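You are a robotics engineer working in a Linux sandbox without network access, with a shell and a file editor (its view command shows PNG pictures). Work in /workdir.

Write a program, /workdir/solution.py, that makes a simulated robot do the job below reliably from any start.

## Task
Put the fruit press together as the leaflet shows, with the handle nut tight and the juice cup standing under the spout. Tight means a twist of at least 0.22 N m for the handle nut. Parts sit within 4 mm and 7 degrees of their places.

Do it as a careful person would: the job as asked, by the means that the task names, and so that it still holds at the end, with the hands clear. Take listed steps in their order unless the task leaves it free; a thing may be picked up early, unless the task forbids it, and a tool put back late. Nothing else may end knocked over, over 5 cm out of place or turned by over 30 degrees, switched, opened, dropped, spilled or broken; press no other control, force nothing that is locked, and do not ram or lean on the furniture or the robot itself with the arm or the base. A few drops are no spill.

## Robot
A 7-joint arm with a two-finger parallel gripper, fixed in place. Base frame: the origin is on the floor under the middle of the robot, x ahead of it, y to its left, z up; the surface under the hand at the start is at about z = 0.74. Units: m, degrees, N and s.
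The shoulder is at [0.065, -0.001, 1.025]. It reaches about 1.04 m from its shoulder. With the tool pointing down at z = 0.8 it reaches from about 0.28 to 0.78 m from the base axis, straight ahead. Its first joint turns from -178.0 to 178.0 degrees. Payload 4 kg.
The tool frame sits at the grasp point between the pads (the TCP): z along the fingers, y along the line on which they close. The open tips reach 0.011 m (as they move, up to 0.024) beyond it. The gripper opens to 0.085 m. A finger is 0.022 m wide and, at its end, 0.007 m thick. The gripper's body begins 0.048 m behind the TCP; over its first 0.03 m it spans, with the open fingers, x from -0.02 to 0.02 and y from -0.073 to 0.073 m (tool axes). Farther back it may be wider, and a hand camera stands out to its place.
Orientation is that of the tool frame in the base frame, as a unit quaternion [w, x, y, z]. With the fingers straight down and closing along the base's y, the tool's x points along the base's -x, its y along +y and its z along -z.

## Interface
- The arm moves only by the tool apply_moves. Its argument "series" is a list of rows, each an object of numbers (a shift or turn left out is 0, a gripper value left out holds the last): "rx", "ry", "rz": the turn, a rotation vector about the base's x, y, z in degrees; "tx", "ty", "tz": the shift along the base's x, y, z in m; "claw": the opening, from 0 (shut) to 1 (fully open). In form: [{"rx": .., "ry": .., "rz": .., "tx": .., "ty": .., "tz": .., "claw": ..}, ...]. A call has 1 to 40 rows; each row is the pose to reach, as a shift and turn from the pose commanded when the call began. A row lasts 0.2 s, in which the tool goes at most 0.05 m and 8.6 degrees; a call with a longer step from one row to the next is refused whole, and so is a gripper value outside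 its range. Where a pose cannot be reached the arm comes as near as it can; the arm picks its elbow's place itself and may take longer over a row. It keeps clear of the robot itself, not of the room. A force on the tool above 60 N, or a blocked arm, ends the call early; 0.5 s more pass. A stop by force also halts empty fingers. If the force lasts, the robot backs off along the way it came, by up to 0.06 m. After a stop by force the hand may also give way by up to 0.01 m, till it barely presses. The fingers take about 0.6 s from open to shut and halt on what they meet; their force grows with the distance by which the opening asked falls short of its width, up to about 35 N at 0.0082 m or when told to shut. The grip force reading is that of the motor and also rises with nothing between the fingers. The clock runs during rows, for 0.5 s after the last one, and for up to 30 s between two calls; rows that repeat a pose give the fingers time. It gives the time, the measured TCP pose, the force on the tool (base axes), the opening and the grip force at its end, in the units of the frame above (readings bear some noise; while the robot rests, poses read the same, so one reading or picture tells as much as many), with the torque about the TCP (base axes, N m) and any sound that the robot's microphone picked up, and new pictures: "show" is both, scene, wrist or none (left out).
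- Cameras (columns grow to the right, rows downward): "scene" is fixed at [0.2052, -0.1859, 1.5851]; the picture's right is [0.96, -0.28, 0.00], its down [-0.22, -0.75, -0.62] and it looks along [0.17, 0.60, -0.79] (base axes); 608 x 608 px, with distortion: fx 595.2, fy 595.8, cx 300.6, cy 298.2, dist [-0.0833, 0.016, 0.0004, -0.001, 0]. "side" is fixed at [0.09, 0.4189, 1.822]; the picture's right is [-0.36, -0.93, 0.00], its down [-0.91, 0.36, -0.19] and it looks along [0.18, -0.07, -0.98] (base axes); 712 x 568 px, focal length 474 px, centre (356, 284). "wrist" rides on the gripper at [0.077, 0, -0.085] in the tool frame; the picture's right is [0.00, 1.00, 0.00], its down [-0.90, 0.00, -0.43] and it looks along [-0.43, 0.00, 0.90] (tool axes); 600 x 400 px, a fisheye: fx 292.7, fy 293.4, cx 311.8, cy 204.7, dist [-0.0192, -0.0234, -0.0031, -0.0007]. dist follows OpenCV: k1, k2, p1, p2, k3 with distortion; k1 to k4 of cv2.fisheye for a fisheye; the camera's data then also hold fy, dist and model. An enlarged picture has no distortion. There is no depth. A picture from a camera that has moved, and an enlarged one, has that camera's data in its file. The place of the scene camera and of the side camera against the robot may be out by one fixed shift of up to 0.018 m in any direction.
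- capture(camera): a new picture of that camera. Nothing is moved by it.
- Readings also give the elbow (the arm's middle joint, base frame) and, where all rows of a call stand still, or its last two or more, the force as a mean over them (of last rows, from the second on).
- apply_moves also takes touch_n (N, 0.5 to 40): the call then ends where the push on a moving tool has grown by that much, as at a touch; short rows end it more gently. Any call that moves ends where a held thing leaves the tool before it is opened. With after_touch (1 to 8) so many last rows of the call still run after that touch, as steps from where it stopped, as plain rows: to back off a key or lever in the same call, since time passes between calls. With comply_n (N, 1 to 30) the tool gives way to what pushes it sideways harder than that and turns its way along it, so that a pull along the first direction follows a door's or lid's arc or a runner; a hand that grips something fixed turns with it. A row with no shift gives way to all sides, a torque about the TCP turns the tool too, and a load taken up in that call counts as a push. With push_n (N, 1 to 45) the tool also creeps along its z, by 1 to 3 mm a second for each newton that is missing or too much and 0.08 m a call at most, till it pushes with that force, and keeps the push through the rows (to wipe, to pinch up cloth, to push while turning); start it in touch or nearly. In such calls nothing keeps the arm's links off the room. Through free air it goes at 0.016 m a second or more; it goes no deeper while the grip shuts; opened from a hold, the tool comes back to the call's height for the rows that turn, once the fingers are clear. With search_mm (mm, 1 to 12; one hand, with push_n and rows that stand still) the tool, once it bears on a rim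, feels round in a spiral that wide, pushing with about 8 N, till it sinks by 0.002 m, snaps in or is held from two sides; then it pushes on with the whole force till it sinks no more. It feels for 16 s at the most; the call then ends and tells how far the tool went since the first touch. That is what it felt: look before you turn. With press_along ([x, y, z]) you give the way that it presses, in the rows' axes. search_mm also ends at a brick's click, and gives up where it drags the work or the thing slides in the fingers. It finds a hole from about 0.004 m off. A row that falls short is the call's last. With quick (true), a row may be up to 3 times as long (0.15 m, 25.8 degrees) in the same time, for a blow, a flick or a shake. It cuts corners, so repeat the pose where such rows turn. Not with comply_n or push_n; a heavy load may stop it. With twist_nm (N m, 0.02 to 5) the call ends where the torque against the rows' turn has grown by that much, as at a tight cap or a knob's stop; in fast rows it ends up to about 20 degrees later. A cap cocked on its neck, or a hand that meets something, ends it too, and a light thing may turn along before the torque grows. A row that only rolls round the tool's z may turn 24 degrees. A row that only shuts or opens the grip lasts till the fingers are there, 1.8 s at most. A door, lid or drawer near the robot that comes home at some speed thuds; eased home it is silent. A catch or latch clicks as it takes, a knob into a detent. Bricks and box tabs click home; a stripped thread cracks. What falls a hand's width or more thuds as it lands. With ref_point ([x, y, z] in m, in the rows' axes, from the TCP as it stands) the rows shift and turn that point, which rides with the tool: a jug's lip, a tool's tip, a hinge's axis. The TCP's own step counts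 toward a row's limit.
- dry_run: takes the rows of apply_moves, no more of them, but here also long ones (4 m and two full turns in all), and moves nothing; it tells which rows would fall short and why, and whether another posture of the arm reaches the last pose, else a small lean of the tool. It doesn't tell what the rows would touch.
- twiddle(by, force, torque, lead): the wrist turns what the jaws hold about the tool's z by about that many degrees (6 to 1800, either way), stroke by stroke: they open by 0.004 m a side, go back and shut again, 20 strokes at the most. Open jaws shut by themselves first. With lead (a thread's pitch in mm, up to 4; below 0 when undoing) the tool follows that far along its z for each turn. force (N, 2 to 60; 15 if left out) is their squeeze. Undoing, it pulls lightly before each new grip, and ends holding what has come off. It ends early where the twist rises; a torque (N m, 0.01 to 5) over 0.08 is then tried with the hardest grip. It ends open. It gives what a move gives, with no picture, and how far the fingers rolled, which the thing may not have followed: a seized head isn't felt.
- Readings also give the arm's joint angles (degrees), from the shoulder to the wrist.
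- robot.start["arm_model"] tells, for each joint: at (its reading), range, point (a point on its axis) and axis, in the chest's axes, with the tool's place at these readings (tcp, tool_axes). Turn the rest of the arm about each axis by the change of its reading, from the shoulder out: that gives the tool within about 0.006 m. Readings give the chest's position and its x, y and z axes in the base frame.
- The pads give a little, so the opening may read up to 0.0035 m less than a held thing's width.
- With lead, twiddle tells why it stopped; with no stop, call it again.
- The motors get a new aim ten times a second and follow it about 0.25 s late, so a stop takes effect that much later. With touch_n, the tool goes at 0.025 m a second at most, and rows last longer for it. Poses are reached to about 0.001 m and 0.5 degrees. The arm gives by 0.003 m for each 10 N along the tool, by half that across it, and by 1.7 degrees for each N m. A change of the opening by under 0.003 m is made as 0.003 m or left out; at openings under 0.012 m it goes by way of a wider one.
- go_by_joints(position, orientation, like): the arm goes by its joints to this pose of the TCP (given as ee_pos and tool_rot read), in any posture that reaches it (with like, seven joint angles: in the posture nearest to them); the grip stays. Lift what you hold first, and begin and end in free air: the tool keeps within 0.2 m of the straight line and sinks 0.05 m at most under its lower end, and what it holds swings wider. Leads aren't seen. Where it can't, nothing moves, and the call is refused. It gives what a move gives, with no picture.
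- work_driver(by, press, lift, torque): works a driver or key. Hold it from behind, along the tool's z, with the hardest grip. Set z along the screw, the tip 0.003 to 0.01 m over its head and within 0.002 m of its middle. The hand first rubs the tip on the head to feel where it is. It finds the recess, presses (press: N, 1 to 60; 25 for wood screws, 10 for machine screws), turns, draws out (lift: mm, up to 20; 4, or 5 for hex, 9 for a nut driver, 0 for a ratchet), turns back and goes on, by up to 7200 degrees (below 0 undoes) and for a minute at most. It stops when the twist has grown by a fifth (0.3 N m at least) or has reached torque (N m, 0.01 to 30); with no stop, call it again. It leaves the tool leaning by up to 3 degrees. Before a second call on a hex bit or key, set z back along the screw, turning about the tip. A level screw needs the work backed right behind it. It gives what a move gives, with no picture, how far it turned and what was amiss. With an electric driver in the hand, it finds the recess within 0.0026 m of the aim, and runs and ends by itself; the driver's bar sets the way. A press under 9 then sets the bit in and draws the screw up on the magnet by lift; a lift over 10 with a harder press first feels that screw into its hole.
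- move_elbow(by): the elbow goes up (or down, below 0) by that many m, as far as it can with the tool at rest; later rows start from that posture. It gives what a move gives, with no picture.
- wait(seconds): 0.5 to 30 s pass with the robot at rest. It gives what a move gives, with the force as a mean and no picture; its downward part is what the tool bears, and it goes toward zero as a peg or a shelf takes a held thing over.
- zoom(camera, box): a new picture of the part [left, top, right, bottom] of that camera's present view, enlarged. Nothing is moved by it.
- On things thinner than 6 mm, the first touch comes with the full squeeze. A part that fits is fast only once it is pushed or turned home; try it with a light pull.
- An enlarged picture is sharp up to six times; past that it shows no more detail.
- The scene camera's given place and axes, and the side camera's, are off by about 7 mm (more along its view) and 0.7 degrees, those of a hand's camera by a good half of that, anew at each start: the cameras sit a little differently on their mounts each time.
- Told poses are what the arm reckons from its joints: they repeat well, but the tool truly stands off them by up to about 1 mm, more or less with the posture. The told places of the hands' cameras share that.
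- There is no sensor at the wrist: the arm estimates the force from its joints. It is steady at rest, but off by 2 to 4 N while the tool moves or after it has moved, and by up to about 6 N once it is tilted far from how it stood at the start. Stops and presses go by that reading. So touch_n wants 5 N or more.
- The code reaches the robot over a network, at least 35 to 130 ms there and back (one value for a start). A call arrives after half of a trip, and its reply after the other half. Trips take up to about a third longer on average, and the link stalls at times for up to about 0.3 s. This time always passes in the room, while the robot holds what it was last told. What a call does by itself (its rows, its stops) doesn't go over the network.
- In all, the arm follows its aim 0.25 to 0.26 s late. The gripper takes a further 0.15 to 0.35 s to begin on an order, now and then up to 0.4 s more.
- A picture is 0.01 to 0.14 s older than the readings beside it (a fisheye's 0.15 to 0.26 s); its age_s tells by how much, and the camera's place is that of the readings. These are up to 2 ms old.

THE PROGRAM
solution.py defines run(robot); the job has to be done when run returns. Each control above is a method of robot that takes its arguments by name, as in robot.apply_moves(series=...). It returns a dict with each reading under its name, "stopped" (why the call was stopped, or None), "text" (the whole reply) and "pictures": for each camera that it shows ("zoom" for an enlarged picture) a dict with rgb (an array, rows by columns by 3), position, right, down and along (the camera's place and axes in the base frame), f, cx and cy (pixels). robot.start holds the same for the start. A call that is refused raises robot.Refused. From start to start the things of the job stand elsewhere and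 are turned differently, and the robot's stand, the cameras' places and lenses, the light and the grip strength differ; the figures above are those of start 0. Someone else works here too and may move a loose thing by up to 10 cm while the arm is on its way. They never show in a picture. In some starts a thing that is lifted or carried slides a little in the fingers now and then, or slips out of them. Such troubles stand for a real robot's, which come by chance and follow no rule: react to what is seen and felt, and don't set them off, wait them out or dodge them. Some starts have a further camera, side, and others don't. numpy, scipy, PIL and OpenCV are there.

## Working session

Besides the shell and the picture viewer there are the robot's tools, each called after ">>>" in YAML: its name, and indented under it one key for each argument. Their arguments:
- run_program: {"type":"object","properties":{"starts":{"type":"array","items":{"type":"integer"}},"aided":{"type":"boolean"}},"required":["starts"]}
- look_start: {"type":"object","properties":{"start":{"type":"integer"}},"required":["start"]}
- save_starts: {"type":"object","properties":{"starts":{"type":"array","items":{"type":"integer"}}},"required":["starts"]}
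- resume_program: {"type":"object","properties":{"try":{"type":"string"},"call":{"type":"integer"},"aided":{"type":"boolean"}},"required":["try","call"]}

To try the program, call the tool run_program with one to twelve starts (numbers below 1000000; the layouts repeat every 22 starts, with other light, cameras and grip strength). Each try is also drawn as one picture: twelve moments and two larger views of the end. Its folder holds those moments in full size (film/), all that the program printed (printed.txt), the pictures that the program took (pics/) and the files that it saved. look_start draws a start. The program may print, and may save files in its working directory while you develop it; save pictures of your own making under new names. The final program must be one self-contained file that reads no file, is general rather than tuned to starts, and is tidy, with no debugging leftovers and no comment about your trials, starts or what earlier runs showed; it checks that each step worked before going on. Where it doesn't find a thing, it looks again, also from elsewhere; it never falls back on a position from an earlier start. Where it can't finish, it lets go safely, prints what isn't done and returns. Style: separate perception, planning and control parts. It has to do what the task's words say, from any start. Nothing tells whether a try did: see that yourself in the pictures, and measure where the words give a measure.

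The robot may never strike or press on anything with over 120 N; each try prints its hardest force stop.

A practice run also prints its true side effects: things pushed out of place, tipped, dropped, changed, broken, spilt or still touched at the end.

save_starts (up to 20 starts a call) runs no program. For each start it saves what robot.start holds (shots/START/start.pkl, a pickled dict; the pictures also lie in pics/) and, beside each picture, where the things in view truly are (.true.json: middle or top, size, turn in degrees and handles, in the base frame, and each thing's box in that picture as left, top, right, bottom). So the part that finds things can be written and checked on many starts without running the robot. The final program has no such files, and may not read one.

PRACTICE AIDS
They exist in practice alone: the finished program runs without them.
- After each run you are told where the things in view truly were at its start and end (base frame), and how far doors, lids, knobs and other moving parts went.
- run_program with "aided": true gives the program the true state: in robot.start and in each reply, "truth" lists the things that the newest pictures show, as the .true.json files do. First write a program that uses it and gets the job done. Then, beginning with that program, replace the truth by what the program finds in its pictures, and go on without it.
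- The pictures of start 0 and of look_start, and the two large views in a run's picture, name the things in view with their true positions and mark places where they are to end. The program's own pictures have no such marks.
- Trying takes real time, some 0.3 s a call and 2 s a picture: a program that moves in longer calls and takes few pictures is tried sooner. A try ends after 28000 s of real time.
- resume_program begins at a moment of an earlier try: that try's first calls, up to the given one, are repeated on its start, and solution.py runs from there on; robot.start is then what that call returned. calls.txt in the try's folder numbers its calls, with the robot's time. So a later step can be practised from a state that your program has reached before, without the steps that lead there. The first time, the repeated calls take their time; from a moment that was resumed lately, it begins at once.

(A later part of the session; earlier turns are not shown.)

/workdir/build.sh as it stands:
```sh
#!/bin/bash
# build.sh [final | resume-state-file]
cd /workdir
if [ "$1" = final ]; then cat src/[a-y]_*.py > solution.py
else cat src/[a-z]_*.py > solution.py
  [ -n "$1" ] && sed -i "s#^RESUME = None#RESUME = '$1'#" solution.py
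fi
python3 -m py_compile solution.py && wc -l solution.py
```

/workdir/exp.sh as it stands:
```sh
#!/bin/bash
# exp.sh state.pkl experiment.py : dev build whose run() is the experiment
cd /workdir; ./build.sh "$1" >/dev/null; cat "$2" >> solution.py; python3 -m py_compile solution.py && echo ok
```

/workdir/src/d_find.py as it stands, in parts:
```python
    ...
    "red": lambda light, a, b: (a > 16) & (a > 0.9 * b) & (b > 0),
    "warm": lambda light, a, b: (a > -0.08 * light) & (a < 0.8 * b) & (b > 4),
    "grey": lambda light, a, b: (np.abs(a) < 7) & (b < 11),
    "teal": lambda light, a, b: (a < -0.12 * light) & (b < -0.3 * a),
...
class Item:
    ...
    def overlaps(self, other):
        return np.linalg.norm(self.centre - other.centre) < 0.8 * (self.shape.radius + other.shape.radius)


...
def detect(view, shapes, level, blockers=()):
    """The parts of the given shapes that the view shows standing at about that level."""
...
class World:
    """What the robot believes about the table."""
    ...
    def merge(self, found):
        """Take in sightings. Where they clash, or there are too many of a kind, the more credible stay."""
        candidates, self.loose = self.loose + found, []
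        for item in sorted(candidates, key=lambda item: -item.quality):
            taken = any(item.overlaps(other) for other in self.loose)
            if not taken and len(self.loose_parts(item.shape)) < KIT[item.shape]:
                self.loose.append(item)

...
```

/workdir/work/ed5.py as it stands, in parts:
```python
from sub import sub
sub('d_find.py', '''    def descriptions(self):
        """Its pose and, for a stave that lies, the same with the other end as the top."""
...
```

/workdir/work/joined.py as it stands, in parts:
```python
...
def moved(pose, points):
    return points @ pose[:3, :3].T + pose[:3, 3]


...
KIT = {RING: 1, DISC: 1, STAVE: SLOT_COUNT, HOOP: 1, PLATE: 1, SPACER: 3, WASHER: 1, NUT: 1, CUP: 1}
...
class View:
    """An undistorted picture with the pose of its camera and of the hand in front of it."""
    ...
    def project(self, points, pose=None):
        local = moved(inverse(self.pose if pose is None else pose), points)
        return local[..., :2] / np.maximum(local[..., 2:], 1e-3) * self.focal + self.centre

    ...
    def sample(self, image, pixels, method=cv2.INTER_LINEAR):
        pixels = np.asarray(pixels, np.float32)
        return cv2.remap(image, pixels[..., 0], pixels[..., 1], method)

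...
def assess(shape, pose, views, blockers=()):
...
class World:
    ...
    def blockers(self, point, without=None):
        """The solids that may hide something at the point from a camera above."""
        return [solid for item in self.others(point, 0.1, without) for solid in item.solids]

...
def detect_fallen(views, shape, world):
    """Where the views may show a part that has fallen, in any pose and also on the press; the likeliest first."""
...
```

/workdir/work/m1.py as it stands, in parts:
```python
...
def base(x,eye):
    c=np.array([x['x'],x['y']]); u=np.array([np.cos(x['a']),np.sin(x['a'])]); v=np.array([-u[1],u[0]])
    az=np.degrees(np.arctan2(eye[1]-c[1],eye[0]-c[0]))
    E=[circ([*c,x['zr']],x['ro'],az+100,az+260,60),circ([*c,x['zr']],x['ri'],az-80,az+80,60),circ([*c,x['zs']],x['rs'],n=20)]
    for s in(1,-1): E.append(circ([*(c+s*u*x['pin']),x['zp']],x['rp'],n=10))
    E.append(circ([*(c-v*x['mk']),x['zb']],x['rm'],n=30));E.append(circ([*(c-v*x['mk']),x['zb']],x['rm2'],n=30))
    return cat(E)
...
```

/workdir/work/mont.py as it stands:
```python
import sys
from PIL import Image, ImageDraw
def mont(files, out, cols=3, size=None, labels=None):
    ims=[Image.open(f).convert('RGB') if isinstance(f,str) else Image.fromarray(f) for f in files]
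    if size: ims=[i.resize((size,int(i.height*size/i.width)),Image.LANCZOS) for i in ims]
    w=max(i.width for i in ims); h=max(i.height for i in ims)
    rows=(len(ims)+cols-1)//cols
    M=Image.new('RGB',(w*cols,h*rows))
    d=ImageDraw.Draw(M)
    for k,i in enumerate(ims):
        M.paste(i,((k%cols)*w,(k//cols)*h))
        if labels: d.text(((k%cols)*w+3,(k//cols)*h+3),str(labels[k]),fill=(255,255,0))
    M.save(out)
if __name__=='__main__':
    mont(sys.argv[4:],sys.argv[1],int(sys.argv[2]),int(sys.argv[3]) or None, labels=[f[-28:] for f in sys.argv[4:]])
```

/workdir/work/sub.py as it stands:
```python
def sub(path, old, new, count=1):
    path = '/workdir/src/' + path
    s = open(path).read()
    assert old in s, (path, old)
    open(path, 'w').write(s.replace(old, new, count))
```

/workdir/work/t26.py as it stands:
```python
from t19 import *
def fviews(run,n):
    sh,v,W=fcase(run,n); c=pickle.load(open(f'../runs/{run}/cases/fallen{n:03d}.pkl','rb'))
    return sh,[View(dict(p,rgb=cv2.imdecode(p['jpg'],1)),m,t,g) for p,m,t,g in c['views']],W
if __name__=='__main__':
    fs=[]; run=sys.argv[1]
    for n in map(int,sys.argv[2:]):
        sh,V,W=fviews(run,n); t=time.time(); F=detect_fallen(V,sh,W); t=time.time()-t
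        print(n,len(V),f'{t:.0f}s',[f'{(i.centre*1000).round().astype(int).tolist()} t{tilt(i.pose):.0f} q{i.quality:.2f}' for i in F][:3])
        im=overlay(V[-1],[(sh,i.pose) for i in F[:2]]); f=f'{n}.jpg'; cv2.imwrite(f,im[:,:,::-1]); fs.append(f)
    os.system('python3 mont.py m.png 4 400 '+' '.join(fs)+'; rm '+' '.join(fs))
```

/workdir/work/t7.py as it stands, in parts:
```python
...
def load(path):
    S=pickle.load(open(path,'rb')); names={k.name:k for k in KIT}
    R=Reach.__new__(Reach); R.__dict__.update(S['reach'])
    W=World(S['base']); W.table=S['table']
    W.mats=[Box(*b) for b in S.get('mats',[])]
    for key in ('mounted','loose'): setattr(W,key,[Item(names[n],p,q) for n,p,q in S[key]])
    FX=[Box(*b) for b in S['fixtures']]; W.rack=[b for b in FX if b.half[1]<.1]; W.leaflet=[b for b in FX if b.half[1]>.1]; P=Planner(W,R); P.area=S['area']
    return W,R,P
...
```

View /workdir/work/m.png

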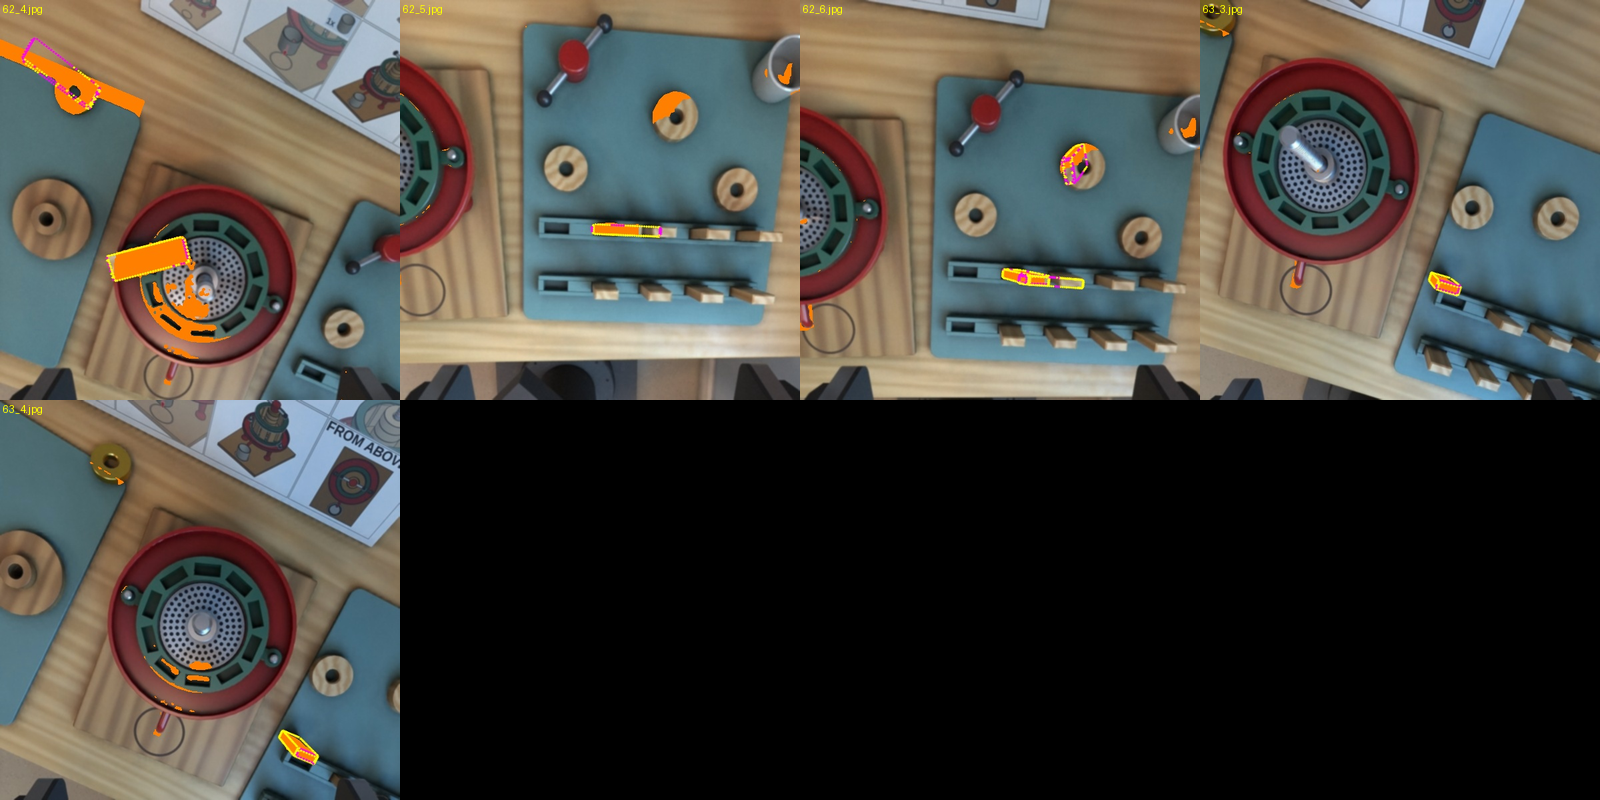

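```bash
cd /workdir/work; python3 t26.py 026_start63 1 2 6 7; python3 - <<'EOF'
from t26 import *
for n in (1,2,6,7):
    sh,V,W=fviews('026_start63',n); F=detect_fallen(V,sh,W); i=F[0]; v=V[-1]; fit=assess(sh,i.pose,[v],W.blockers(i.centre))
    pixels = v.project(moved(fit.pose, sh.pivot + 0.85 * (sh.edges[0][::3, :3] - sh.pivot)))
    print(n,round(fit.support,2),round(fit.weakest,2),fit.seen,np.median(v.sample(v.lab, pixels[None])[0], axis=0))
EOF
```

```text
1 1 3s ['[328, 140, 751] t16 q0.89']
2 2 4s ['[328, 139, 751] t14 q0.47']
6 1 2s ['[327, 141, 757] t17 q0.48', '[227, 214, 770] t76 q0.48']
7 2 3s ['[327, 139, 753] t14 q0.82', '[289, 150, 765] t75 q0.50', '[345, 96, 772] t75 q0.42']
1 0.78 0.75 169.0 [67.4873 -1.9127  6.2654]
2 0.77 0.71 167.0 [66.6921 -3.2891 -1.1414]
6 0.69 0.62 168.0 [70.2779 -2.256   3.039 ]
7 0.77 0.69 167.0 [68.2687 -0.5873 10.0436]
```

View /workdir/work/m.png

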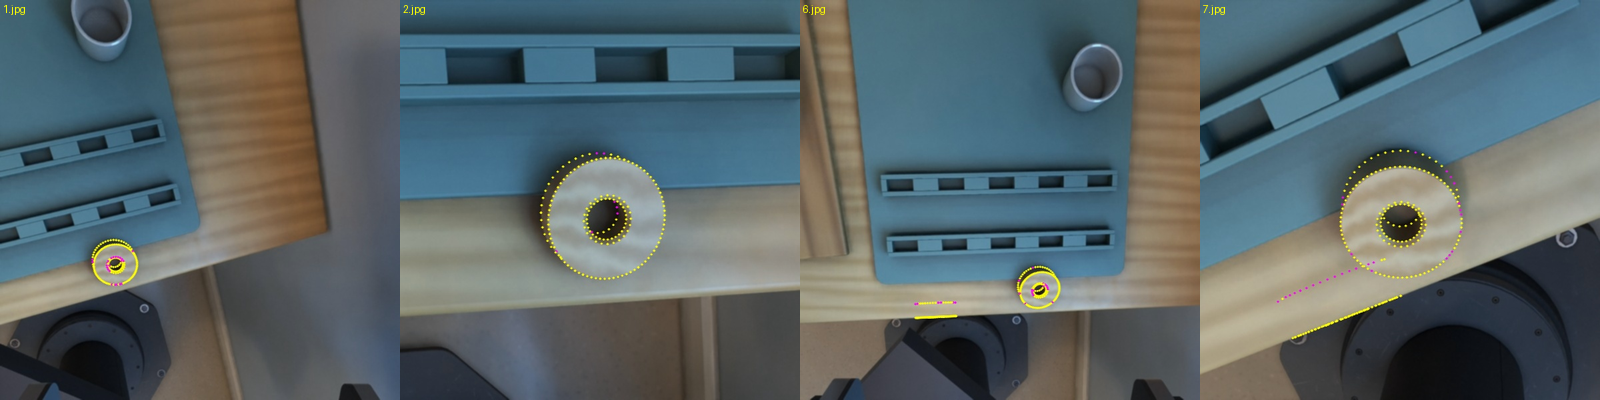

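```bash
cd /workdir/work; python3 - <<'EOF'
from sub import sub
sub('d_find.py','''    "warm": lambda light, a, b: (a > -0.08 * light) & (a < 0.8 * b) & (b > 4),
''','''    "warm": lambda light, a, b: (a > -0.08 * light) & ((a < 0.8 * b) & (b > 4) | (light > 62)),     # or in glare
''')
EOF
cat > t27.py <<'EOF'
from t7 import *
import json
for run in sys.argv[1:]:
    d=f'../runs/{run}/'; W0,R,P=load(d+'state0.pkl'); S0=pickle.load(open(d+'state0.pkl','rb'))
    fs=[f for f in sorted(glob.glob(d+'pics/*_zoom.png')) if int(f.split('/')[-1][:3])<=S0['call']][-(8 if run>='026' else 7):]
    W=World(W0.base.pose); allf=[]
    for f in fs:
        v=View(dict(json.load(open(f[:-3]+'json')),rgb=cv2.imread(f)[:,:,::-1].copy()),S0['mount'])
        F=detect(v,KIT,W.table+.006,W.base.solids); allf+=F; W.merge(F)
    wrong=[(i.shape.name.split()[-1],round(i.quality,2),[(o.shape.name.split()[-1],round(o.quality,2)) for o in W.loose if o.overlaps(i)]) for i in allf if not any(o.shape is i.shape and o.overlaps(i) for o in W.loose)]
    print(run,len(W.loose),'min',round(min(i.quality for i in W.loose),2),'wrong',wrong,flush=True)
EOF
(python3 t27.py 026_start63 026_start52 024_start48 024_start59 024_start60 021_start23 021_start24 > t27a.txt &  python3 t27.py 021_start25 021_start34 021_start35 021_start36 025_start62 019_start28 019_start31 > t27b.txt; wait); cat t27a.txt t27b.txt | sed 's/np.float64//g'
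```

```text
026_start63 19 min 0.7 wrong [('stave', 0.5, []), ('cup', 0.55, [])]
026_start52 18 min 0.65 wrong []
024_start48 18 min 0.73 wrong [('stave', 0.57, []), ('cup', 0.57, []), ('cup', 0.58, [('block', 0.86)])]
024_start59 18 min 0.63 wrong []
024_start60 18 min 0.58 wrong [('block', 0.54, []), ('stave', 0.55, [])]Traceback (most recent call last):
  File "/workdir/work/t27.py", line 11, in <module>
    print(run,len(W.loose),'min',round(min(i.quality for i in W.loose),2),'wrong',wrong,flush=True)
                                       ~~~^^^^^^^^^^^^^^^^^^^^^^^^^^^^
ValueError: min() iterable argument is empty
Traceback (most recent call last):
  File "/workdir/work/t27.py", line 11, in <module>
    print(run,len(W.loose),'min',round(min(i.quality for i in W.loose),2),'wrong',wrong,flush=True)
                                       ~~~^^^^^^^^^^^^^^^^^^^^^^^^^^^^
ValueError: min() iterable argument is empty
```

```bash
cd /workdir/work; ls ../runs/026_start52/pics | grep png | head -24 | tr '\n' ' '; head -32 ../runs/026_start52/calls.txt | cut -c1-70 | tr '\n' ';'; ls ../runs/021_start23/pics | head -3; df -h /workdir | tail -1; du -sh ../runs
```

```text
000_scene.png 000_side.png 000_wrist.png 001_zoom.png 004_zoom.png 007_zoom.png 010_zoom.png 013_zoom.png 019_zoom.png 022_zoom.png 025_zoom.png 028_zoom.png 031_zoom.png 034_zoom.png 037_zoom.png 039_zoom.png 042_zoom.png 044_zoom.png 051_zoom.png 052_zoom.png 054_zoom.png 055_zoom.png 061_zoom.png 064_zoom.png 1 0.1 s zoom;2 6.3 s apply_moves;3 6.4 s zoom;4 12.1 s apply_moves;5 12.2 s zoom;6 18.1 s apply_moves;7 18.1 s zoom;8 23.9 s apply_moves;9 24.0 s zoom;10 26.4 s apply_moves;11 31.7 s go_by_joints;12 32.8 s wait;13 36.6 s apply_moves;14 36.7 s zoom;15 45.6 s apply_moves;16 45.6 s zoom;17 53.5 s apply_moves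;18 53.6 s zoom;19 61.9 s apply_moves;20 62.0 s zoom;21 69.1 s apply_moves;22 69.2 s zoom;23 81.1 s apply_moves;24 81.2 s zoom;25 88.1 s apply_moves;26 88.2 s zoom;27 92.6 s apply_moves;28 92.7 s zoom;29 102.2 s apply_moves;30 102.3 s zoom;31 106.1 s apply_moves;32 106.2 s zoom;/dev/vda        252G  4.0G   78G   5% /
2.4G	../runsls: cannot access '../runs/021_start23/pics': No such file or directory
```

```bash
cd /workdir/work; python3 - <<'EOF'
s=open('t27.py').read()
s=s.replace("""fs=[f for f in sorted(glob.glob(d+'pics/*_zoom.png')) if int(f.split('/')[-1][:3])<=S0['call']][-(8 if run>='026' else 7):]""","""nz=sum('zoom' in l for l in open(d+'calls.txt').read().split('\\n')[:S0['call']]); fs=sorted(glob.glob(d+'pics/???_zoom.png'))[:nz][-(8 if run>='026' else 7):]""")
s+="    if run=='026_start63': os.system('python3 mont.py m.png 4 350 '+' '.join(fs))\n"
open('t27.py','w').write('import os\n'+s)
EOF
(python3 t27.py 026_start63 026_start52 024_start48 024_start59 > t27a.txt &  python3 t27.py 024_start60 024_start52 025_start62 025_start63 > t27b.txt; wait); cat t27a.txt t27b.txt | sed 's/np.float64//g'
```

```text
026_start63 20 min 0.7 wrong [('cup', 0.59, [])]
026_start52 20 min 0.65 wrong [('stave', 0.51, [])]
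024_start48 20 min 0.68 wrong [('cup', 0.58, [('block', 0.82)]), ('cup', 0.56, [])]
024_start59 19 min 0.53 wrong []
024_start60 20 min 0.58 wrong [('stave', 0.55, []), ('stave', 0.5, []), ('stave', 0.54, [])]
024_start52 20 min 0.53 wrong []
025_start62 20 min 0.59 wrong [('stave', 0.5, [])]
025_start63 19 min 0.58 wrong [('cup', 0.6, [])]
```

View /workdir/work/m.png

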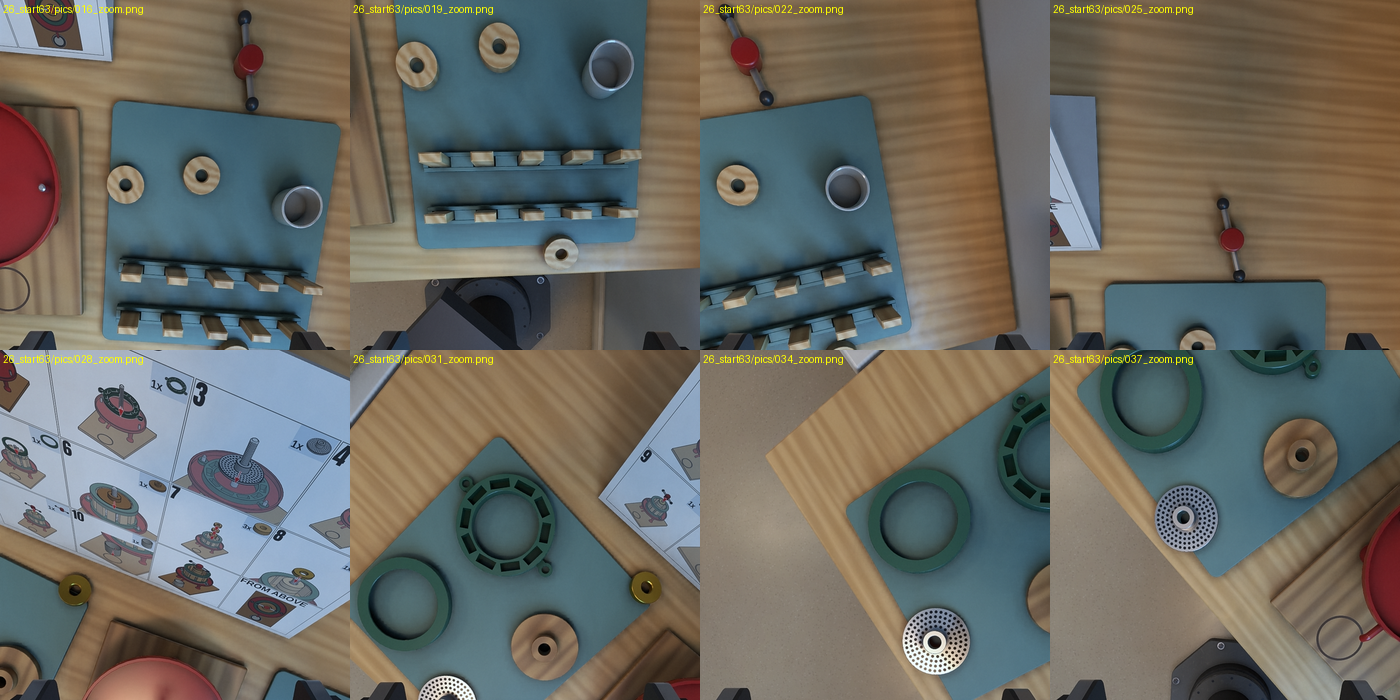

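```bash
cd /workdir; for r in runs/02[1456]_*; do echo "$r $(stat -c %y $r/state0.pkl 2>/dev/null | cut -c12-19) -> $(stat -c %y $r/log.txt | cut -c12-19)"; done; cat work/x_drop.py | head -3; ./exp.sh "" work/x_drop.py
```

```text
runs/021_start23 03:26:21 -> 04:02:19
runs/021_start24 03:26:17 -> 03:59:02
runs/021_start25 03:26:12 -> 04:00:06
runs/021_start34 03:26:20 -> 03:58:07
runs/021_start35 03:26:06 -> 03:59:39
runs/021_start36 03:26:11 -> 03:55:22
runs/024_start48 18:46:07 -> 19:23:11
runs/024_start52 18:46:16 -> 18:58:20
runs/024_start59 18:46:06 -> 19:23:18
runs/024_start60 18:46:02 -> 19:22:08
runs/025_start62 19:42:30 -> 20:48:05
runs/025_start63 19:42:27 -> 21:04:00
runs/026_start52 21:30:39 -> 22:07:13
runs/026_start63 21:30:35 -> 22:13:10

_drop = dict(left=None, armed=False)
class _Dropper(_Robot):
ok
```

>>> run_program:
  starts: [66,69,73,76,80,83]

```text
start 66: the program ran to its end; ended at 6361 s after 1904 calls; force stops 0; side effects: press socket was dropped, not set down; press hoop was dropped, not set down; press drain was dropped, not set down; press plate was dropped, not set down; press nut was dropped, not set down; picture: runs/027_start66/film.png
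truly, at the start (base frame, m): press base middle [0.318, 0.452, 0.839], turned 139.0 degrees; socket ring middle [0.148, 0.788, 0.756], turned -50.0 degrees; top hoop middle [0.005, 0.677, 0.756], turned 0.0 degrees; stave middle [0.364, 0.251, 0.785], turned -45.0 degrees; stave middle [0.403, 0.212, 0.785], turned -45.0 degrees; stave middle [0.442, 0.173, 0.785], turned -45.0 degrees; stave middle [0.481, 0.134, 0.785], turned -45.0 degrees; stave middle [0.52, 0.095, 0.785], turned -45.0 degrees; stave middle [0.41, 0.297, 0.785], turned -45.0 degrees; stave middle [0.449, 0.258, 0.785], turned -45.0 degrees; stave middle [0.488, 0.219, 0.785], turned -45.0 degrees; stave middle [0.527, 0.18, 0.785], turned -45.0 degrees; stave middle [0.566, 0.141, 0.785], turned -45.0 degrees; drain disc middle [0.1, 0.538, 0.76], turned -32.0 degrees; pressing plate middle [0.204, 0.603, 0.762], turned 133.0 degrees; spacer block middle [0.376, 0.169, 0.755], turned -40.0 degrees
truly, at the end (base frame, m): press base middle [0.318, 0.452, 0.839], turned 139.0 degrees; socket ring middle [0.297, 0.426, 0.82], turned -41.0 degrees; top hoop middle [0.297, 0.427, 0.884], turned -135.0 degrees; stave middle [0.253, 0.399, 0.852], turned 121.0 degrees; stave middle [0.286, 0.477, 0.852], turned 13.0 degrees; stave middle [0.35, 0.422, 0.852], turned -95.0 degrees; stave middle [0.337, 0.393, 0.852], turned 49.0 degrees; stave middle [0.007, -0.2, 0.051], turned -112.0 degrees; stave middle [0.318, 0.475, 0.852], turned -23.0 degrees; stave middle [0.342, 0.453, 0.852], turned 121.0 degrees; stave middle [0.245, 0.43, 0.852], turned -95.0 degrees; stave middle [0.258, 0.461, 0.852], turned 49.0 degrees; stave middle [0.31, 0.375, 0.852], turned 13.0 degrees; drain disc middle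 [0.297, 0.426, 0.824], turned -81.0 degrees; pressing plate middle [0.088, 0.523, 0.762], turned -29.0 degrees; spacer block middle [0.297, 0.426, 0.86], turned -118.0 degrees
 stave slipped out of the hand.
Trying again: the stave slipped out of the hand.
Trying again: the stave isn't where it was seen.
Trying again: the stave isn't where it was seen.
Trying again: the stave slipped out of the hand.
Trying again: the stave slipped out of the hand.
Trying again: the stave can't be taken as planned.
Trying again: the stave slipped out of the hand.
Trying again: the stave slipped out of the hand.
Trying again: the stave slipped out of the hand.
Trying again: the stave slipped out of the hand.
Trying again: the stave slipped out of the hand.
Trying again: the stave slipped out of the hand.
Trying again: the top hoop slipped out of the hand.
Trying again: the pressing plate slipped out of the hand.
Trying again: the fingers didn't close on the pressing plate.
Trying again: the fingers didn't close on the pressing plate.
Trying again: the fingers didn't close on the pressing plate.
Trying again: the fingers didn't close on the pressing plate.
Trying again: the fingers didn't close on the pressing plate.
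Trying again: the fingers didn't close on the pressing plate.
Trying again: the fingers didn't close on the pressing plate.
Trying again: the fingers didn't close on the pressing plate.
Trying again: the fingers didn't close on the pressing plate.
Trying again: the pressing plate isn't where it was seen.
Trying again: the spacer block slipped out of the hand.
Trying again: the spacer block doesn't sit in its place.
Trying again: the spacer block slipped out of the hand.
Trying again: the spacer block isn't where it was seen.
Trying again: the spacer block doesn't sit in its place.
Trying again: the spacer block doesn't sit in its place.
Trying again: the spacer block doesn't sit in its place.
Trying again: the spacer block doesn't sit in its place.
Trying again: the spacer block doesn't sit in its place.
Trying again: the spacer block isn't where it was seen.
Trying again: the washer slipped out of the hand.
Trying again: the washer doesn't sit in its place.
Trying again: the fingers didn't close on the washer.
Trying again: the fingers didn't close on the washer.
Trying again: the fingers didn't close on the washer.
Trying again: the fingers didn't close on the washer.
Trying again: the fingers didn't close on the washer.
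Trying again: the fingers didn't close on the washer.
Trying again: the fingers didn't close on the washer.
Trying again: the handle nut slipped out of the hand.
Trying again: the juice cup slipped out of the hand.

start 69: the program ran to its end; ended at 6722 s after 2188 calls; force stops 0; side effects: press plate on the floor; press cup was dropped, not set down; press socket was dropped, not set down; press plate was dropped, not set down; press drain was dropped, not set down; press nut was dropped, not set down; picture: runs/027_start69/film.png
truly, at the start (base frame, m): press base middle [0.41, 0.474, 0.839], turned -45.0 degrees; socket ring middle [0.192, 0.811, 0.756], turned 107.0 degrees; top hoop middle [0.062, 0.686, 0.756], turned 126.0 degrees; stave middle [0.435, 0.251, 0.785], turned -45.0 degrees; stave middle [0.474, 0.212, 0.785], turned -45.0 degrees; stave middle [0.513, 0.173, 0.785], turned -45.0 degrees; stave middle [0.552, 0.134, 0.785], turned -45.0 degrees; stave middle [0.59, 0.095, 0.785], turned -45.0 degrees; stave middle [0.481, 0.297, 0.785], turned -45.0 degrees; stave middle [0.52, 0.258, 0.785], turned -45.0 degrees; stave middle [0.559, 0.219, 0.785], turned -45.0 degrees; stave middle [0.598, 0.18, 0.785], turned -45.0 degrees; stave middle [0.636, 0.141, 0.785], turned -45.0 degrees; drain disc middle [0.13, 0.512, 0.76], turned 123.0 degrees; pressing plate middle [0.219, 0.59, 0.762], turned -87.0 degrees; spacer block middle [0.547, 0.391, 0.756], turned -32.0 degrees
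truly, at the end (base frame, m): press base middle [0.41, 0.474, 0.839], turned -45.0 degrees; socket ring middle [0.434, 0.499, 0.82], turned -45.0 degrees; top hoop middle [0.435, 0.5, 0.884], turned 114.0 degrees; stave middle [0.398, 0.536, 0.852], turned -135.0 degrees; stave middle [0.426, 0.55, 0.852], turned 9.0 degrees; stave middle [0.471, 0.462, 0.852], turned 45.0 degrees; stave middle [0.443, 0.448, 0.852], turned -171.0 degrees; stave middle [0.411, 0.453, 0.852], turned 153.0 degrees; stave middle [0.458, 0.546, 0.852], turned -27.0 degrees; stave middle [0.481, 0.523, 0.852], turned 117.0 degrees; stave middle [0.486, 0.491, 0.852], turned 81.0 degrees; stave middle [0.383, 0.508, 0.852], turned 80.0 degrees; stave middle [0.388, 0.476, 0.852], turned -64.0 degrees; drain disc middle [0.434, 0.498, 0.824], turned 96.0 degrees; pressing plate middle [0.087, 0.244, 0.044], turned -26.0 degrees; spacer block middle [0.407, 0.482, 0.841], turned -55.0 degrees

The handle nut was held up 6 mm above its seat.
The handle nut was held up 7 mm above its seat.
The handle nut was held up 7 mm above its seat.
Trying again: the handle nut doesn't go in.
The handle nut was held up 5 mm above its seat.
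The handle nut was held up 5 mm above its seat.
The handle nut was held up 6 mm above its seat.
Trying again: the handle nut doesn't go in.
The handle nut was held up 5 mm above its seat.
The handle nut was held up 5 mm above its seat.
The handle nut was held up 6 mm above its seat.
Trying again: the handle nut doesn't go in.
The handle nut was held up 7 mm above its seat.
The handle nut was held up 7 mm above its seat.
The handle nut was held up 7 mm above its seat.
Trying again: the handle nut doesn't go in.
The handle nut was held up 9 mm above its seat.
The handle nut was held up 10 mm above its seat.
The handle nut was held up 8 mm above its seat.
Trying again: the handle nut doesn't go in.
The handle nut was held up 6 mm above its seat.
The handle nut was held up 7 mm above its seat.
The handle nut was held up 10 mm above its seat.
Trying again: the handle nut doesn't go in.
The handle nut was held up 5 mm above its seat.
The handle nut was held up 5 mm above its seat.
The handle nut was held up 5 mm above its seat.
Trying again: the handle nut doesn't go in.
The handle nut was held up 5 mm above its seat.
The handle nut was held up 5 mm above its seat.
The handle nut was held up 6 mm above its seat.
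Trying again: the handle nut doesn't go in.
The handle nut was held up 5 mm above its seat.
The handle nut was held up 5 mm above its seat.
The handle nut was held up 7 mm above its seat.
Trying again: the handle nut doesn't go in.
The handle nut was held up 6 mm above its seat.
The handle nut was held up 7 mm above its seat.
The handle nut was held up 6 mm above its seat.
Trying again: the handle nut doesn't go in.
The handle nut was held up 8 mm above its seat.
The handle nut was held up 6 mm above its seat.
The handle nut was held up 7 mm above its seat.
Trying again: the handle nut doesn't go in.
The handle nut was held up 6 mm above its seat.
The handle nut was held up 6 mm above its seat.
The handle nut was held up 7 mm above its seat.
Trying again: the handle nut doesn't go in.
The handle nut was held up 5 mm above its seat.
The handle nut was held up 7 mm above its seat.
The handle nut was held up 7 mm above its seat.
Trying again: the handle nut doesn't go in.
Trying again: the juice cup slipped out of the hand.

start 73: the program ran to its end; ended at 6972 s after 1906 calls; force stops 0; side effects: press plate on the floor; press drain was dropped, not set down; press nut was dropped, not set down; press cup was dropped, not set down; press plate was dropped, not set down; press socket was dropped, not set down; picture: runs/027_start73/film.png
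truly, at the start (base frame, m): press base middle [0.376, 0.525, 0.839], turned -44.0 degrees; socket ring middle [0.221, 0.858, 0.756], turned -137.0 degrees; top hoop middle [0.078, 0.721, 0.756], turned 135.0 degrees; stave middle [0.435, 0.322, 0.785], turned -45.0 degrees; stave middle [0.474, 0.283, 0.785], turned -45.0 degrees; stave middle [0.513, 0.244, 0.785], turned -45.0 degrees; stave middle [0.552, 0.205, 0.785], turned -45.0 degrees; stave middle [0.59, 0.166, 0.785], turned -45.0 degrees; stave middle [0.481, 0.368, 0.785], turned -45.0 degrees; stave middle [0.52, 0.329, 0.785], turned -45.0 degrees; stave middle [0.559, 0.29, 0.785], turned -45.0 degrees; stave middle [0.598, 0.251, 0.785], turned -45.0 degrees; stave middle [0.636, 0.212, 0.785], turned -45.0 degrees; drain disc middle [0.161, 0.584, 0.76], turned 121.0 degrees; pressing plate middle [0.269, 0.672, 0.762], turned 135.0 degrees; spacer block middle [0.512, 0.172, 0.754], turned 47.0 degrees
truly, at the end (base frame, m): press base middle [0.376, 0.525, 0.839], turned -44.0 degrees; socket ring middle [0.399, 0.549, 0.82], turned 136.0 degrees; top hoop middle [0.399, 0.55, 0.885], turned 88.0 degrees; stave middle [0.376, 0.504, 0.853], turned 152.0 degrees; stave middle [0.39, 0.601, 0.852], turned -170.0 degrees; stave middle [0.436, 0.513, 0.852], turned -134.0 degrees; stave middle [0.408, 0.498, 0.852], turned 10.0 degrees; stave middle [0.348, 0.556, 0.852], turned 81.0 degrees; stave middle [0.422, 0.596, 0.852], turned -26.0 degrees; stave middle [0.445, 0.574, 0.852], turned 117.0 degrees; stave middle [0.451, 0.541, 0.852], turned 81.0 degrees; stave middle [0.361, 0.586, 0.852], turned 46.0 degrees; stave middle [0.353, 0.525, 0.852], turned 116.0 degrees; drain disc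 middle [0.354, 0.468, 0.766], turned -131.0 degrees; pressing plate middle [0.196, 0.174, 0.027], turned 123.0 degrees; spacer block middle [0.4, 0.55, 0.852], turned 140.0 degrees
 hand.
Trying again: the stave slipped out of the hand.
Trying again: the stave slipped out of the hand.
Trying again: the stave slipped out of the hand.
Trying again: the stave slipped out of the hand.
Trying again: the stave slipped out of the hand.
Trying again: the stave isn't where it was seen.
Trying again: the stave isn't where it was seen.
Trying again: the stave isn't where it was seen.
Trying again: the stave slipped out of the hand.
Trying again: the stave slipped out of the hand.
Trying again: the stave slipped out of the hand.
Trying again: the stave isn't where it was seen.
Trying again: the stave isn't where it was seen.
Trying again: the stave slipped out of the hand.
Trying again: the stave isn't where it was seen.
Trying again: the stave isn't where it was seen.
Trying again: the stave isn't where it was seen.
Trying again: the fingers didn't close on the stave.
Trying again: the stave isn't where it was seen.
Trying again: the stave slipped out of the hand.
Trying again: the fingers met something on the way down to the stave.
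Trying again: the stave isn't where it was seen.
Trying again: the stave isn't where it was seen.
Trying again: the stave isn't where it was seen.
The stave was held up 12 mm above its seat.
The stave was held up 9 mm above its seat.
The stave was held up 8 mm above its seat.
Trying again: the stave doesn't go in.
Trying again: the top hoop slipped out of the hand.
Trying again: the pressing plate slipped out of the hand.
Trying again: the spacer block slipped out of the hand.
Trying again: the spacer block doesn't sit in its place.
Trying again: the spacer block doesn't sit in its place.
Trying again: the spacer block doesn't sit in its place.
Trying again: the washer slipped out of the hand.
Trying again: the washer doesn't sit in its place.
Trying again: the fingers didn't close on the washer.
Trying again: the washer can't be taken as planned.
Trying again: the fingers didn't close on the washer.
Trying again: the washer can't be taken as planned.
Trying again: the fingers didn't close on the washer.
Trying again: the washer doesn't sit in its place.
Trying again: the washer doesn't sit in its place.
Trying again: the washer can't be taken as planned.
Trying again: the washer doesn't sit in its place.
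Trying again: the fingers didn't close on the washer.
Trying again: the handle nut slipped out of the hand.
Trying again: the juice cup isn't where it was seen.
Trying again: the juice cup slipped out of the hand.

start 76: the program ran to its end; ended at 8134 s after 3500 calls; force stops 0; side effects: press socket was dropped, not set down; press plate was dropped, not set down; press drain was dropped, not set down; press hoop was dropped, not set down; picture: runs/027_start76/film.png
truly, at the start (base frame, m): press base middle [0.312, 0.379, 0.839], turned -50.0 degrees; socket ring middle [0.145, 0.7, 0.756], turned -46.0 degrees; top hoop middle [-0.026, 0.653, 0.756], turned -50.0 degrees; stave middle [0.364, 0.18, 0.785], turned -45.0 degrees; stave middle [0.403, 0.141, 0.785], turned -45.0 degrees; stave middle [0.442, 0.103, 0.785], turned -45.0 degrees; stave middle [0.481, 0.064, 0.785], turned -45.0 degrees; stave middle [0.52, 0.025, 0.785], turned -45.0 degrees; stave middle [0.41, 0.226, 0.785], turned -45.0 degrees; stave middle [0.449, 0.187, 0.785], turned -45.0 degrees; stave middle [0.488, 0.148, 0.785], turned -45.0 degrees; stave middle [0.527, 0.11, 0.785], turned -45.0 degrees; stave middle [0.566, 0.071, 0.785], turned -45.0 degrees; drain disc middle [0.077, 0.438, 0.76], turned 179.0 degrees; pressing plate middle [0.198, 0.543, 0.762], turned 134.0 degrees; spacer block middle [0.482, 0.305, 0.756], turned -8.0 degrees
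truly, at the end (base frame, m): press base middle [0.312, 0.379, 0.839], turned -50.0 degrees; socket ring middle [0.339, 0.4, 0.82], turned -50.0 degrees; top hoop middle [0.334, 0.395, 0.872], turned 106.0 degrees; stave middle [0.368, 0.447, 0.853], turned -32.0 degrees; stave middle [0.043, 0.524, 0.753], turned -178.0 degrees; stave middle [0.392, 0.387, 0.853], turned 76.0 degrees; stave middle [0.482, 0.065, 0.785], turned -45.0 degrees; stave middle [0.521, 0.025, 0.785], turned -45.0 degrees; stave middle [0.374, 0.365, 0.854], turned 40.0 degrees; stave middle [0.387, 0.42, 0.852], turned 112.0 degrees; stave middle [0.339, 0.449, 0.854], turned 5.0 degrees; stave middle [0.528, 0.11, 0.785], turned -45.0 degrees; stave middle [0.567, 0.071, 0.785], turned -45.0 degrees; drain disc middle [0.338, 0.399, 0.824], turned 88.0 degrees; pressing plate middle [0.164, 0.538, 0.762], turned 139.0 degrees; spacer block middle [0.337, 0.4, 0.844], turned -38.0 degrees
ate was held up 71 mm above its seat.
The pressing plate was held up 72 mm above its seat.
Trying again: the pressing plate doesn't go in.
The pressing plate was held up 69 mm above its seat.
The pressing plate was held up 72 mm above its seat.
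The pressing plate was held up 71 mm above its seat.
Trying again: the pressing plate doesn't go in.
The pressing plate was held up 71 mm above its seat.
The pressing plate was held up 65 mm above its seat.
The pressing plate was held up 72 mm above its seat.
Trying again: the pressing plate doesn't go in.
The pressing plate was held up 69 mm above its seat.
The pressing plate was held up 72 mm above its seat.
The pressing plate was held up 73 mm above its seat.
Trying again: the pressing plate doesn't go in.
The pressing plate was held up 69 mm above its seat.
The pressing plate was held up 73 mm above its seat.
The pressing plate was held up 72 mm above its seat.
Trying again: the pressing plate doesn't go in.
The pressing plate was held up 68 mm above its seat.
The pressing plate was held up 72 mm above its seat.
The pressing plate was held up 72 mm above its seat.
Trying again: the pressing plate doesn't go in.
Trying again: the spacer block slipped out of the hand.
The spacer block was held up 34 mm above its seat.
The spacer block was held up 22 mm above its seat.
The spacer block was held up 35 mm above its seat.
Trying again: the spacer block doesn't go in.
The spacer block was held up 17 mm above its seat.
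The spacer block was held up 16 mm above its seat.
Trying again: the spacer block doesn't sit in its place.
Trying again: the spacer block doesn't sit in its place.
Trying again: the spacer block doesn't sit in its place.
Trying again: the spacer block doesn't sit in its place.
Trying again: the spacer block doesn't sit in its place.
Trying again: the spacer block doesn't sit in its place.
Trying again: the spacer block doesn't sit in its place.
Trying again: the spacer block doesn't sit in its place.
Trying again: the spacer block doesn't sit in its place.
Trying again: the spacer block doesn't sit in its place.
Trying again: the spacer block doesn't sit in its place.
Trying again: the spacer block doesn't sit in its place.
Trying again: the spacer block doesn't sit in its place.
Trying again: the spacer block doesn't sit in its place.
Trying again: the spacer block doesn't sit in its place.
Trying again: the spacer block doesn't sit in its place.
Trying again: the spacer block doesn't sit in its place.

start 80: the program ran to its end; ended at 6123 s after 1953 calls; force stops 0; side effects: press nut was dropped, not set down; press washer was dropped, not set down; press cup was dropped, not set down; press drain was dropped, not set down; picture: runs/027_start80/film.png
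truly, at the start (base frame, m): press base middle [0.339, 0.544, 0.839], turned -45.0 degrees; socket ring middle [0.147, 0.837, 0.756], turned -48.0 degrees; top hoop middle [0.001, 0.781, 0.756], turned 43.0 degrees; stave middle [0.364, 0.322, 0.785], turned -45.0 degrees; stave middle [0.403, 0.283, 0.785], turned -45.0 degrees; stave middle [0.442, 0.244, 0.785], turned -45.0 degrees; stave middle [0.481, 0.205, 0.785], turned -45.0 degrees; stave middle [0.52, 0.166, 0.785], turned -45.0 degrees; stave middle [0.41, 0.368, 0.785], turned -45.0 degrees; stave middle [0.449, 0.329, 0.785], turned -45.0 degrees; stave middle [0.488, 0.29, 0.785], turned -45.0 degrees; stave middle [0.527, 0.251, 0.785], turned -45.0 degrees; stave middle [0.566, 0.212, 0.785], turned -45.0 degrees; drain disc middle [0.054, 0.584, 0.76], turned 143.0 degrees; pressing plate middle [0.195, 0.678, 0.762], turned 132.0 degrees; spacer block middle [0.457, 0.454, 0.756], turned 68.0 degrees
truly, at the end (base frame, m): press base middle [0.34, 0.542, 0.839], turned -46.0 degrees; socket ring middle [0.363, 0.565, 0.82], turned 134.0 degrees; top hoop middle [0.355, 0.559, 0.886], turned -10.0 degrees; stave middle [0.355, 0.614, 0.853], turned 8.0 degrees; stave middle [0.406, 0.585, 0.854], turned 116.0 degrees; stave middle [0.411, 0.554, 0.853], turned 81.0 degrees; stave middle [0.398, 0.528, 0.853], turned -136.0 degrees; stave middle [0.37, 0.513, 0.852], turned 8.0 degrees; stave middle [0.384, 0.608, 0.853], turned -28.0 degrees; stave middle [0.313, 0.538, 0.853], turned 116.0 degrees; stave middle [0.327, 0.601, 0.852], turned 44.0 degrees; stave middle [0.338, 0.515, 0.853], turned -27.0 degrees; stave middle [0.312, 0.573, 0.852], turned 80.0 degrees; drain disc middle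 [0.277, 0.388, 0.752], turned -146.0 degrees; pressing plate middle [0.364, 0.565, 0.842], turned 153.0 degrees; spacer block middle [0.342, 0.545, 0.858], turned -121.0 degrees
held up 8 mm above its seat.
Trying again: the spacer block doesn't go in.
The spacer block was held up 8 mm above its seat.
The spacer block was held up 8 mm above its seat.
The spacer block was held up 8 mm above its seat.
Trying again: the spacer block doesn't go in.
The spacer block was held up 8 mm above its seat.
The spacer block was held up 8 mm above its seat.
The spacer block was held up 8 mm above its seat.
Trying again: the spacer block doesn't go in.
The spacer block was held up 8 mm above its seat.
The spacer block was held up 8 mm above its seat.
The spacer block was held up 8 mm above its seat.
Trying again: the spacer block doesn't go in.
The spacer block was held up 8 mm above its seat.
The spacer block was held up 8 mm above its seat.
The spacer block was held up 8 mm above its seat.
Trying again: the spacer block doesn't go in.
The spacer block was held up 8 mm above its seat.
The spacer block was held up 8 mm above its seat.
The spacer block was held up 8 mm above its seat.
Trying again: the spacer block doesn't go in.
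The spacer block was held up 8 mm above its seat.
The spacer block was held up 8 mm above its seat.
The spacer block was held up 8 mm above its seat.
Trying again: the spacer block doesn't go in.
The spacer block was held up 8 mm above its seat.
The spacer block was held up 7 mm above its seat.
The spacer block was held up 7 mm above its seat.
Trying again: the spacer block doesn't go in.
The spacer block was held up 8 mm above its seat.
The spacer block was held up 8 mm above its seat.
The spacer block was held up 9 mm above its seat.
Trying again: the spacer block doesn't go in.
The spacer block was held up 8 mm above its seat.
The spacer block was held up 8 mm above its seat.
The spacer block was held up 9 mm above its seat.
Trying again: the spacer block doesn't go in.
The spacer block was held up 7 mm above its seat.
The spacer block was held up 8 mm above its seat.
The spacer block was held up 8 mm above its seat.
Trying again: the spacer block doesn't go in.
The spacer block was held up 7 mm above its seat.
The spacer block was held up 8 mm above its seat.
The spacer block was held up 9 mm above its seat.
Trying again: the spacer block doesn't go in.
Trying again: the spacer block slipped out of the hand.
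Trying again: the spacer block slipped out of the hand.
Trying again: the washer slipped out of the hand.
Trying again: the handle nut slipped out of the hand.
Trying again: the juice cup slipped out of the hand.

start 83: the program ran to its end; ended at 7345 s after 2260 calls; force stops 0; side effects: press drain on the floor; press nut was dropped, not set down; press cup was dropped, not set down; press plate was dropped, not set down; press washer was dropped, not set down; press drain was dropped, not set down; picture: runs/027_start83/film.png
truly, at the start (base frame, m): press base middle [0.479, 0.467, 0.839], turned -42.0 degrees; socket ring middle [0.279, 0.769, 0.756], turned -45.0 degrees; top hoop middle [0.171, 0.647, 0.756], turned -51.0 degrees; stave middle [0.505, 0.242, 0.785], turned -43.0 degrees; stave middle [0.545, 0.204, 0.785], turned -43.0 degrees; stave middle [0.585, 0.166, 0.785], turned -43.0 degrees; stave middle [0.625, 0.128, 0.785], turned -43.0 degrees; stave middle [0.665, 0.091, 0.785], turned -43.0 degrees; stave middle [0.55, 0.289, 0.785], turned -43.0 degrees; stave middle [0.59, 0.251, 0.785], turned -43.0 degrees; stave middle [0.63, 0.213, 0.785], turned -43.0 degrees; stave middle [0.67, 0.176, 0.785], turned -43.0 degrees; stave middle [0.71, 0.138, 0.785], turned -43.0 degrees; drain disc middle [0.217, 0.492, 0.76], turned -15.0 degrees; pressing plate middle [0.352, 0.616, 0.762], turned 121.0 degrees; spacer block middle [0.584, 0.325, 0.756], turned 168.0 degrees
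truly, at the end (base frame, m): press base middle [0.479, 0.467, 0.839], turned -42.0 degrees; socket ring middle [0.502, 0.493, 0.82], turned 138.0 degrees; top hoop middle [0.502, 0.493, 0.884], turned -96.0 degrees; stave middle [0.546, 0.519, 0.852], turned -60.0 degrees; stave middle [0.554, 0.489, 0.852], turned -96.0 degrees; stave middle [0.464, 0.528, 0.852], turned 48.0 degrees; stave middle [0.451, 0.498, 0.852], turned 85.0 degrees; stave middle [0.481, 0.446, 0.852], turned -24.0 degrees; stave middle [0.541, 0.459, 0.852], turned -132.0 degrees; stave middle [0.523, 0.541, 0.852], turned -24.0 degrees; stave middle [0.491, 0.544, 0.852], turned 12.0 degrees; stave middle [0.513, 0.442, 0.852], turned 12.0 degrees; stave middle [0.457, 0.467, 0.852], turned -60.0 degrees; drain disc middle [0.405, 0.246, 0.012], turned 121.0 degrees; pressing plate middle [0.501, 0.492, 0.842], turned 172.0 degrees; spacer block middle [0.489, 0.463, 0.864], turned 155.0 degrees
its seat.
The spacer block was held up 7 mm above its seat.
Trying again: the spacer block doesn't go in.
The spacer block was held up 7 mm above its seat.
The spacer block was held up 7 mm above its seat.
The spacer block was held up 7 mm above its seat.
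Trying again: the spacer block doesn't go in.
The spacer block was held up 7 mm above its seat.
The spacer block was held up 7 mm above its seat.
The spacer block was held up 7 mm above its seat.
Trying again: the spacer block doesn't go in.
The spacer block was held up 8 mm above its seat.
The spacer block was held up 7 mm above its seat.
The spacer block was held up 7 mm above its seat.
Trying again: the spacer block doesn't go in.
The spacer block was held up 7 mm above its seat.
The spacer block was held up 7 mm above its seat.
The spacer block was held up 7 mm above its seat.
Trying again: the spacer block doesn't go in.
The spacer block was held up 7 mm above its seat.
The spacer block was held up 7 mm above its seat.
The spacer block was held up 7 mm above its seat.
Trying again: the spacer block doesn't go in.
The spacer block was held up 8 mm above its seat.
The spacer block was held up 7 mm above its seat.
The spacer block was held up 7 mm above its seat.
Trying again: the spacer block doesn't go in.
The spacer block was held up 7 mm above its seat.
The spacer block was held up 7 mm above its seat.
The spacer block was held up 7 mm above its seat.
Trying again: the spacer block doesn't go in.
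The spacer block was held up 7 mm above its seat.
The spacer block was held up 7 mm above its seat.
The spacer block was held up 7 mm above its seat.
Trying again: the spacer block doesn't go in.
Trying again: the spacer block slipped out of the hand.
Trying again: the spacer block isn't where it was seen.
Trying again: the spacer block isn't where it was seen.
Trying again: the spacer block isn't where it was seen.
Trying again: the spacer block isn't where it was seen.
Trying again: the spacer block isn't where it was seen.
Trying again: the spacer block isn't where it was seen.
Trying again: the spacer block isn't where it was seen.
Trying again: the spacer block isn't where it was seen.
Trying again: the spacer block can't be taken as planned.
Trying again: the spacer block isn't where it was seen.
Trying again: the washer slipped out of the hand.
Trying again: the washer doesn't sit in its place.
Trying again: the handle nut slipped out of the hand.
Trying again: the juice cup slipped out of the hand.
```

```bash
cd /workdir; for r in runs/027_*; do echo "$r: $(grep -h RESULT $r/log.txt | sed 's/.*RESULT //; s/socket //; s/drain //; s/pressing //; s/ block//; s/top //; s/handle //; s/juice //; s/ picks /:/; s/ time /\//; s/ OK//; s/FAIL there is no.*get at/NOGET/; s/FAIL the .* place/NOPUT/' | tr '\n' ' ')"; done
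```

```text
runs/027_start66: ring:2/78 disc:3/120 stave:2/64 stave:4/184 stave:2/63 stave:5/171 stave:3/92 stave:2/64 stave:4/152 stave:2/70 stave:5/277 stave NOGET:1/1016 hoop:2/76 plate NOGET:12/495 spacer:11/966 spacer NOGET:1/637 spacer NOGET:1/1165 washer NOGET:10/432 nut:2/77 cup:2/73 
runs/027_start69: ring:2/138 disc:2/89 stave:2/104 stave:2/70 stave:4/140 stave:2/72 stave:3/119 stave:3/141 stave:2/68 stave:2/74 stave:4/144 stave:3/142 hoop:2/77 plate NOGET:2/495 spacer:3/236 spacer NOGET:1/586 spacer NOGET:1/744 washer NOGET:3/572 nut NOPUT:20/2050 cup NOGET:2/567 
runs/027_start73: ring:2/92 disc NOGET:2/613 stave:2/60 stave:2/181 stave:4/153 stave:3/114 stave:5/233 stave:2/106 stave:2/104 stave:10/479 stave:2/122 stave:13/1932 hoop:2/66 plate NOGET:2/527 spacer NOGET:5/689 spacer NOGET:1/234 spacer NOGET:1/313 washer NOGET:13/598 nut:2/77 cup NOGET:3/191 
runs/027_start76: ring:3/111 disc:2/81 stave:3/114 stave:2/93 stave:4/142 stave:6/207 stave NOPUT:19/604 stave:3/132 stave NOPUT:20/680 stave NOPUT:19/622 stave NOPUT:19/600 stave NOPUT:19/606 hoop NOPUT:20/1121 plate NOPUT:20/1532 
runs/027_start80: ring:7/786 disc NOGET:4/484 stave:2/107 stave:3/122 stave:2/75 stave:2/160 stave:2/114 stave:2/126 stave:2/122 stave:2/122 stave:5/321 stave:2/124 hoop:2/71 plate NOGET:3/230 spacer NOPUT:20/1620 spacer:2/81 spacer:2/92 washer NOGET:2/298 nut NOGET:2/845 cup:3/133 
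runs/027_start83: ring:2/1023 disc NOGET:2/528 stave:4/174 stave:3/173 stave:2/75 stave:3/120 stave:4/141 stave:3/114 stave:2/70 stave:2/69 stave:3/110 stave:3/120 hoop:2/77 plate NOGET:3/233 spacer NOPUT:20/1566 spacer:2/74 spacer NOGET:11/1675 washer NOGET:3/767 nut:2/76 cup:2/72 
```

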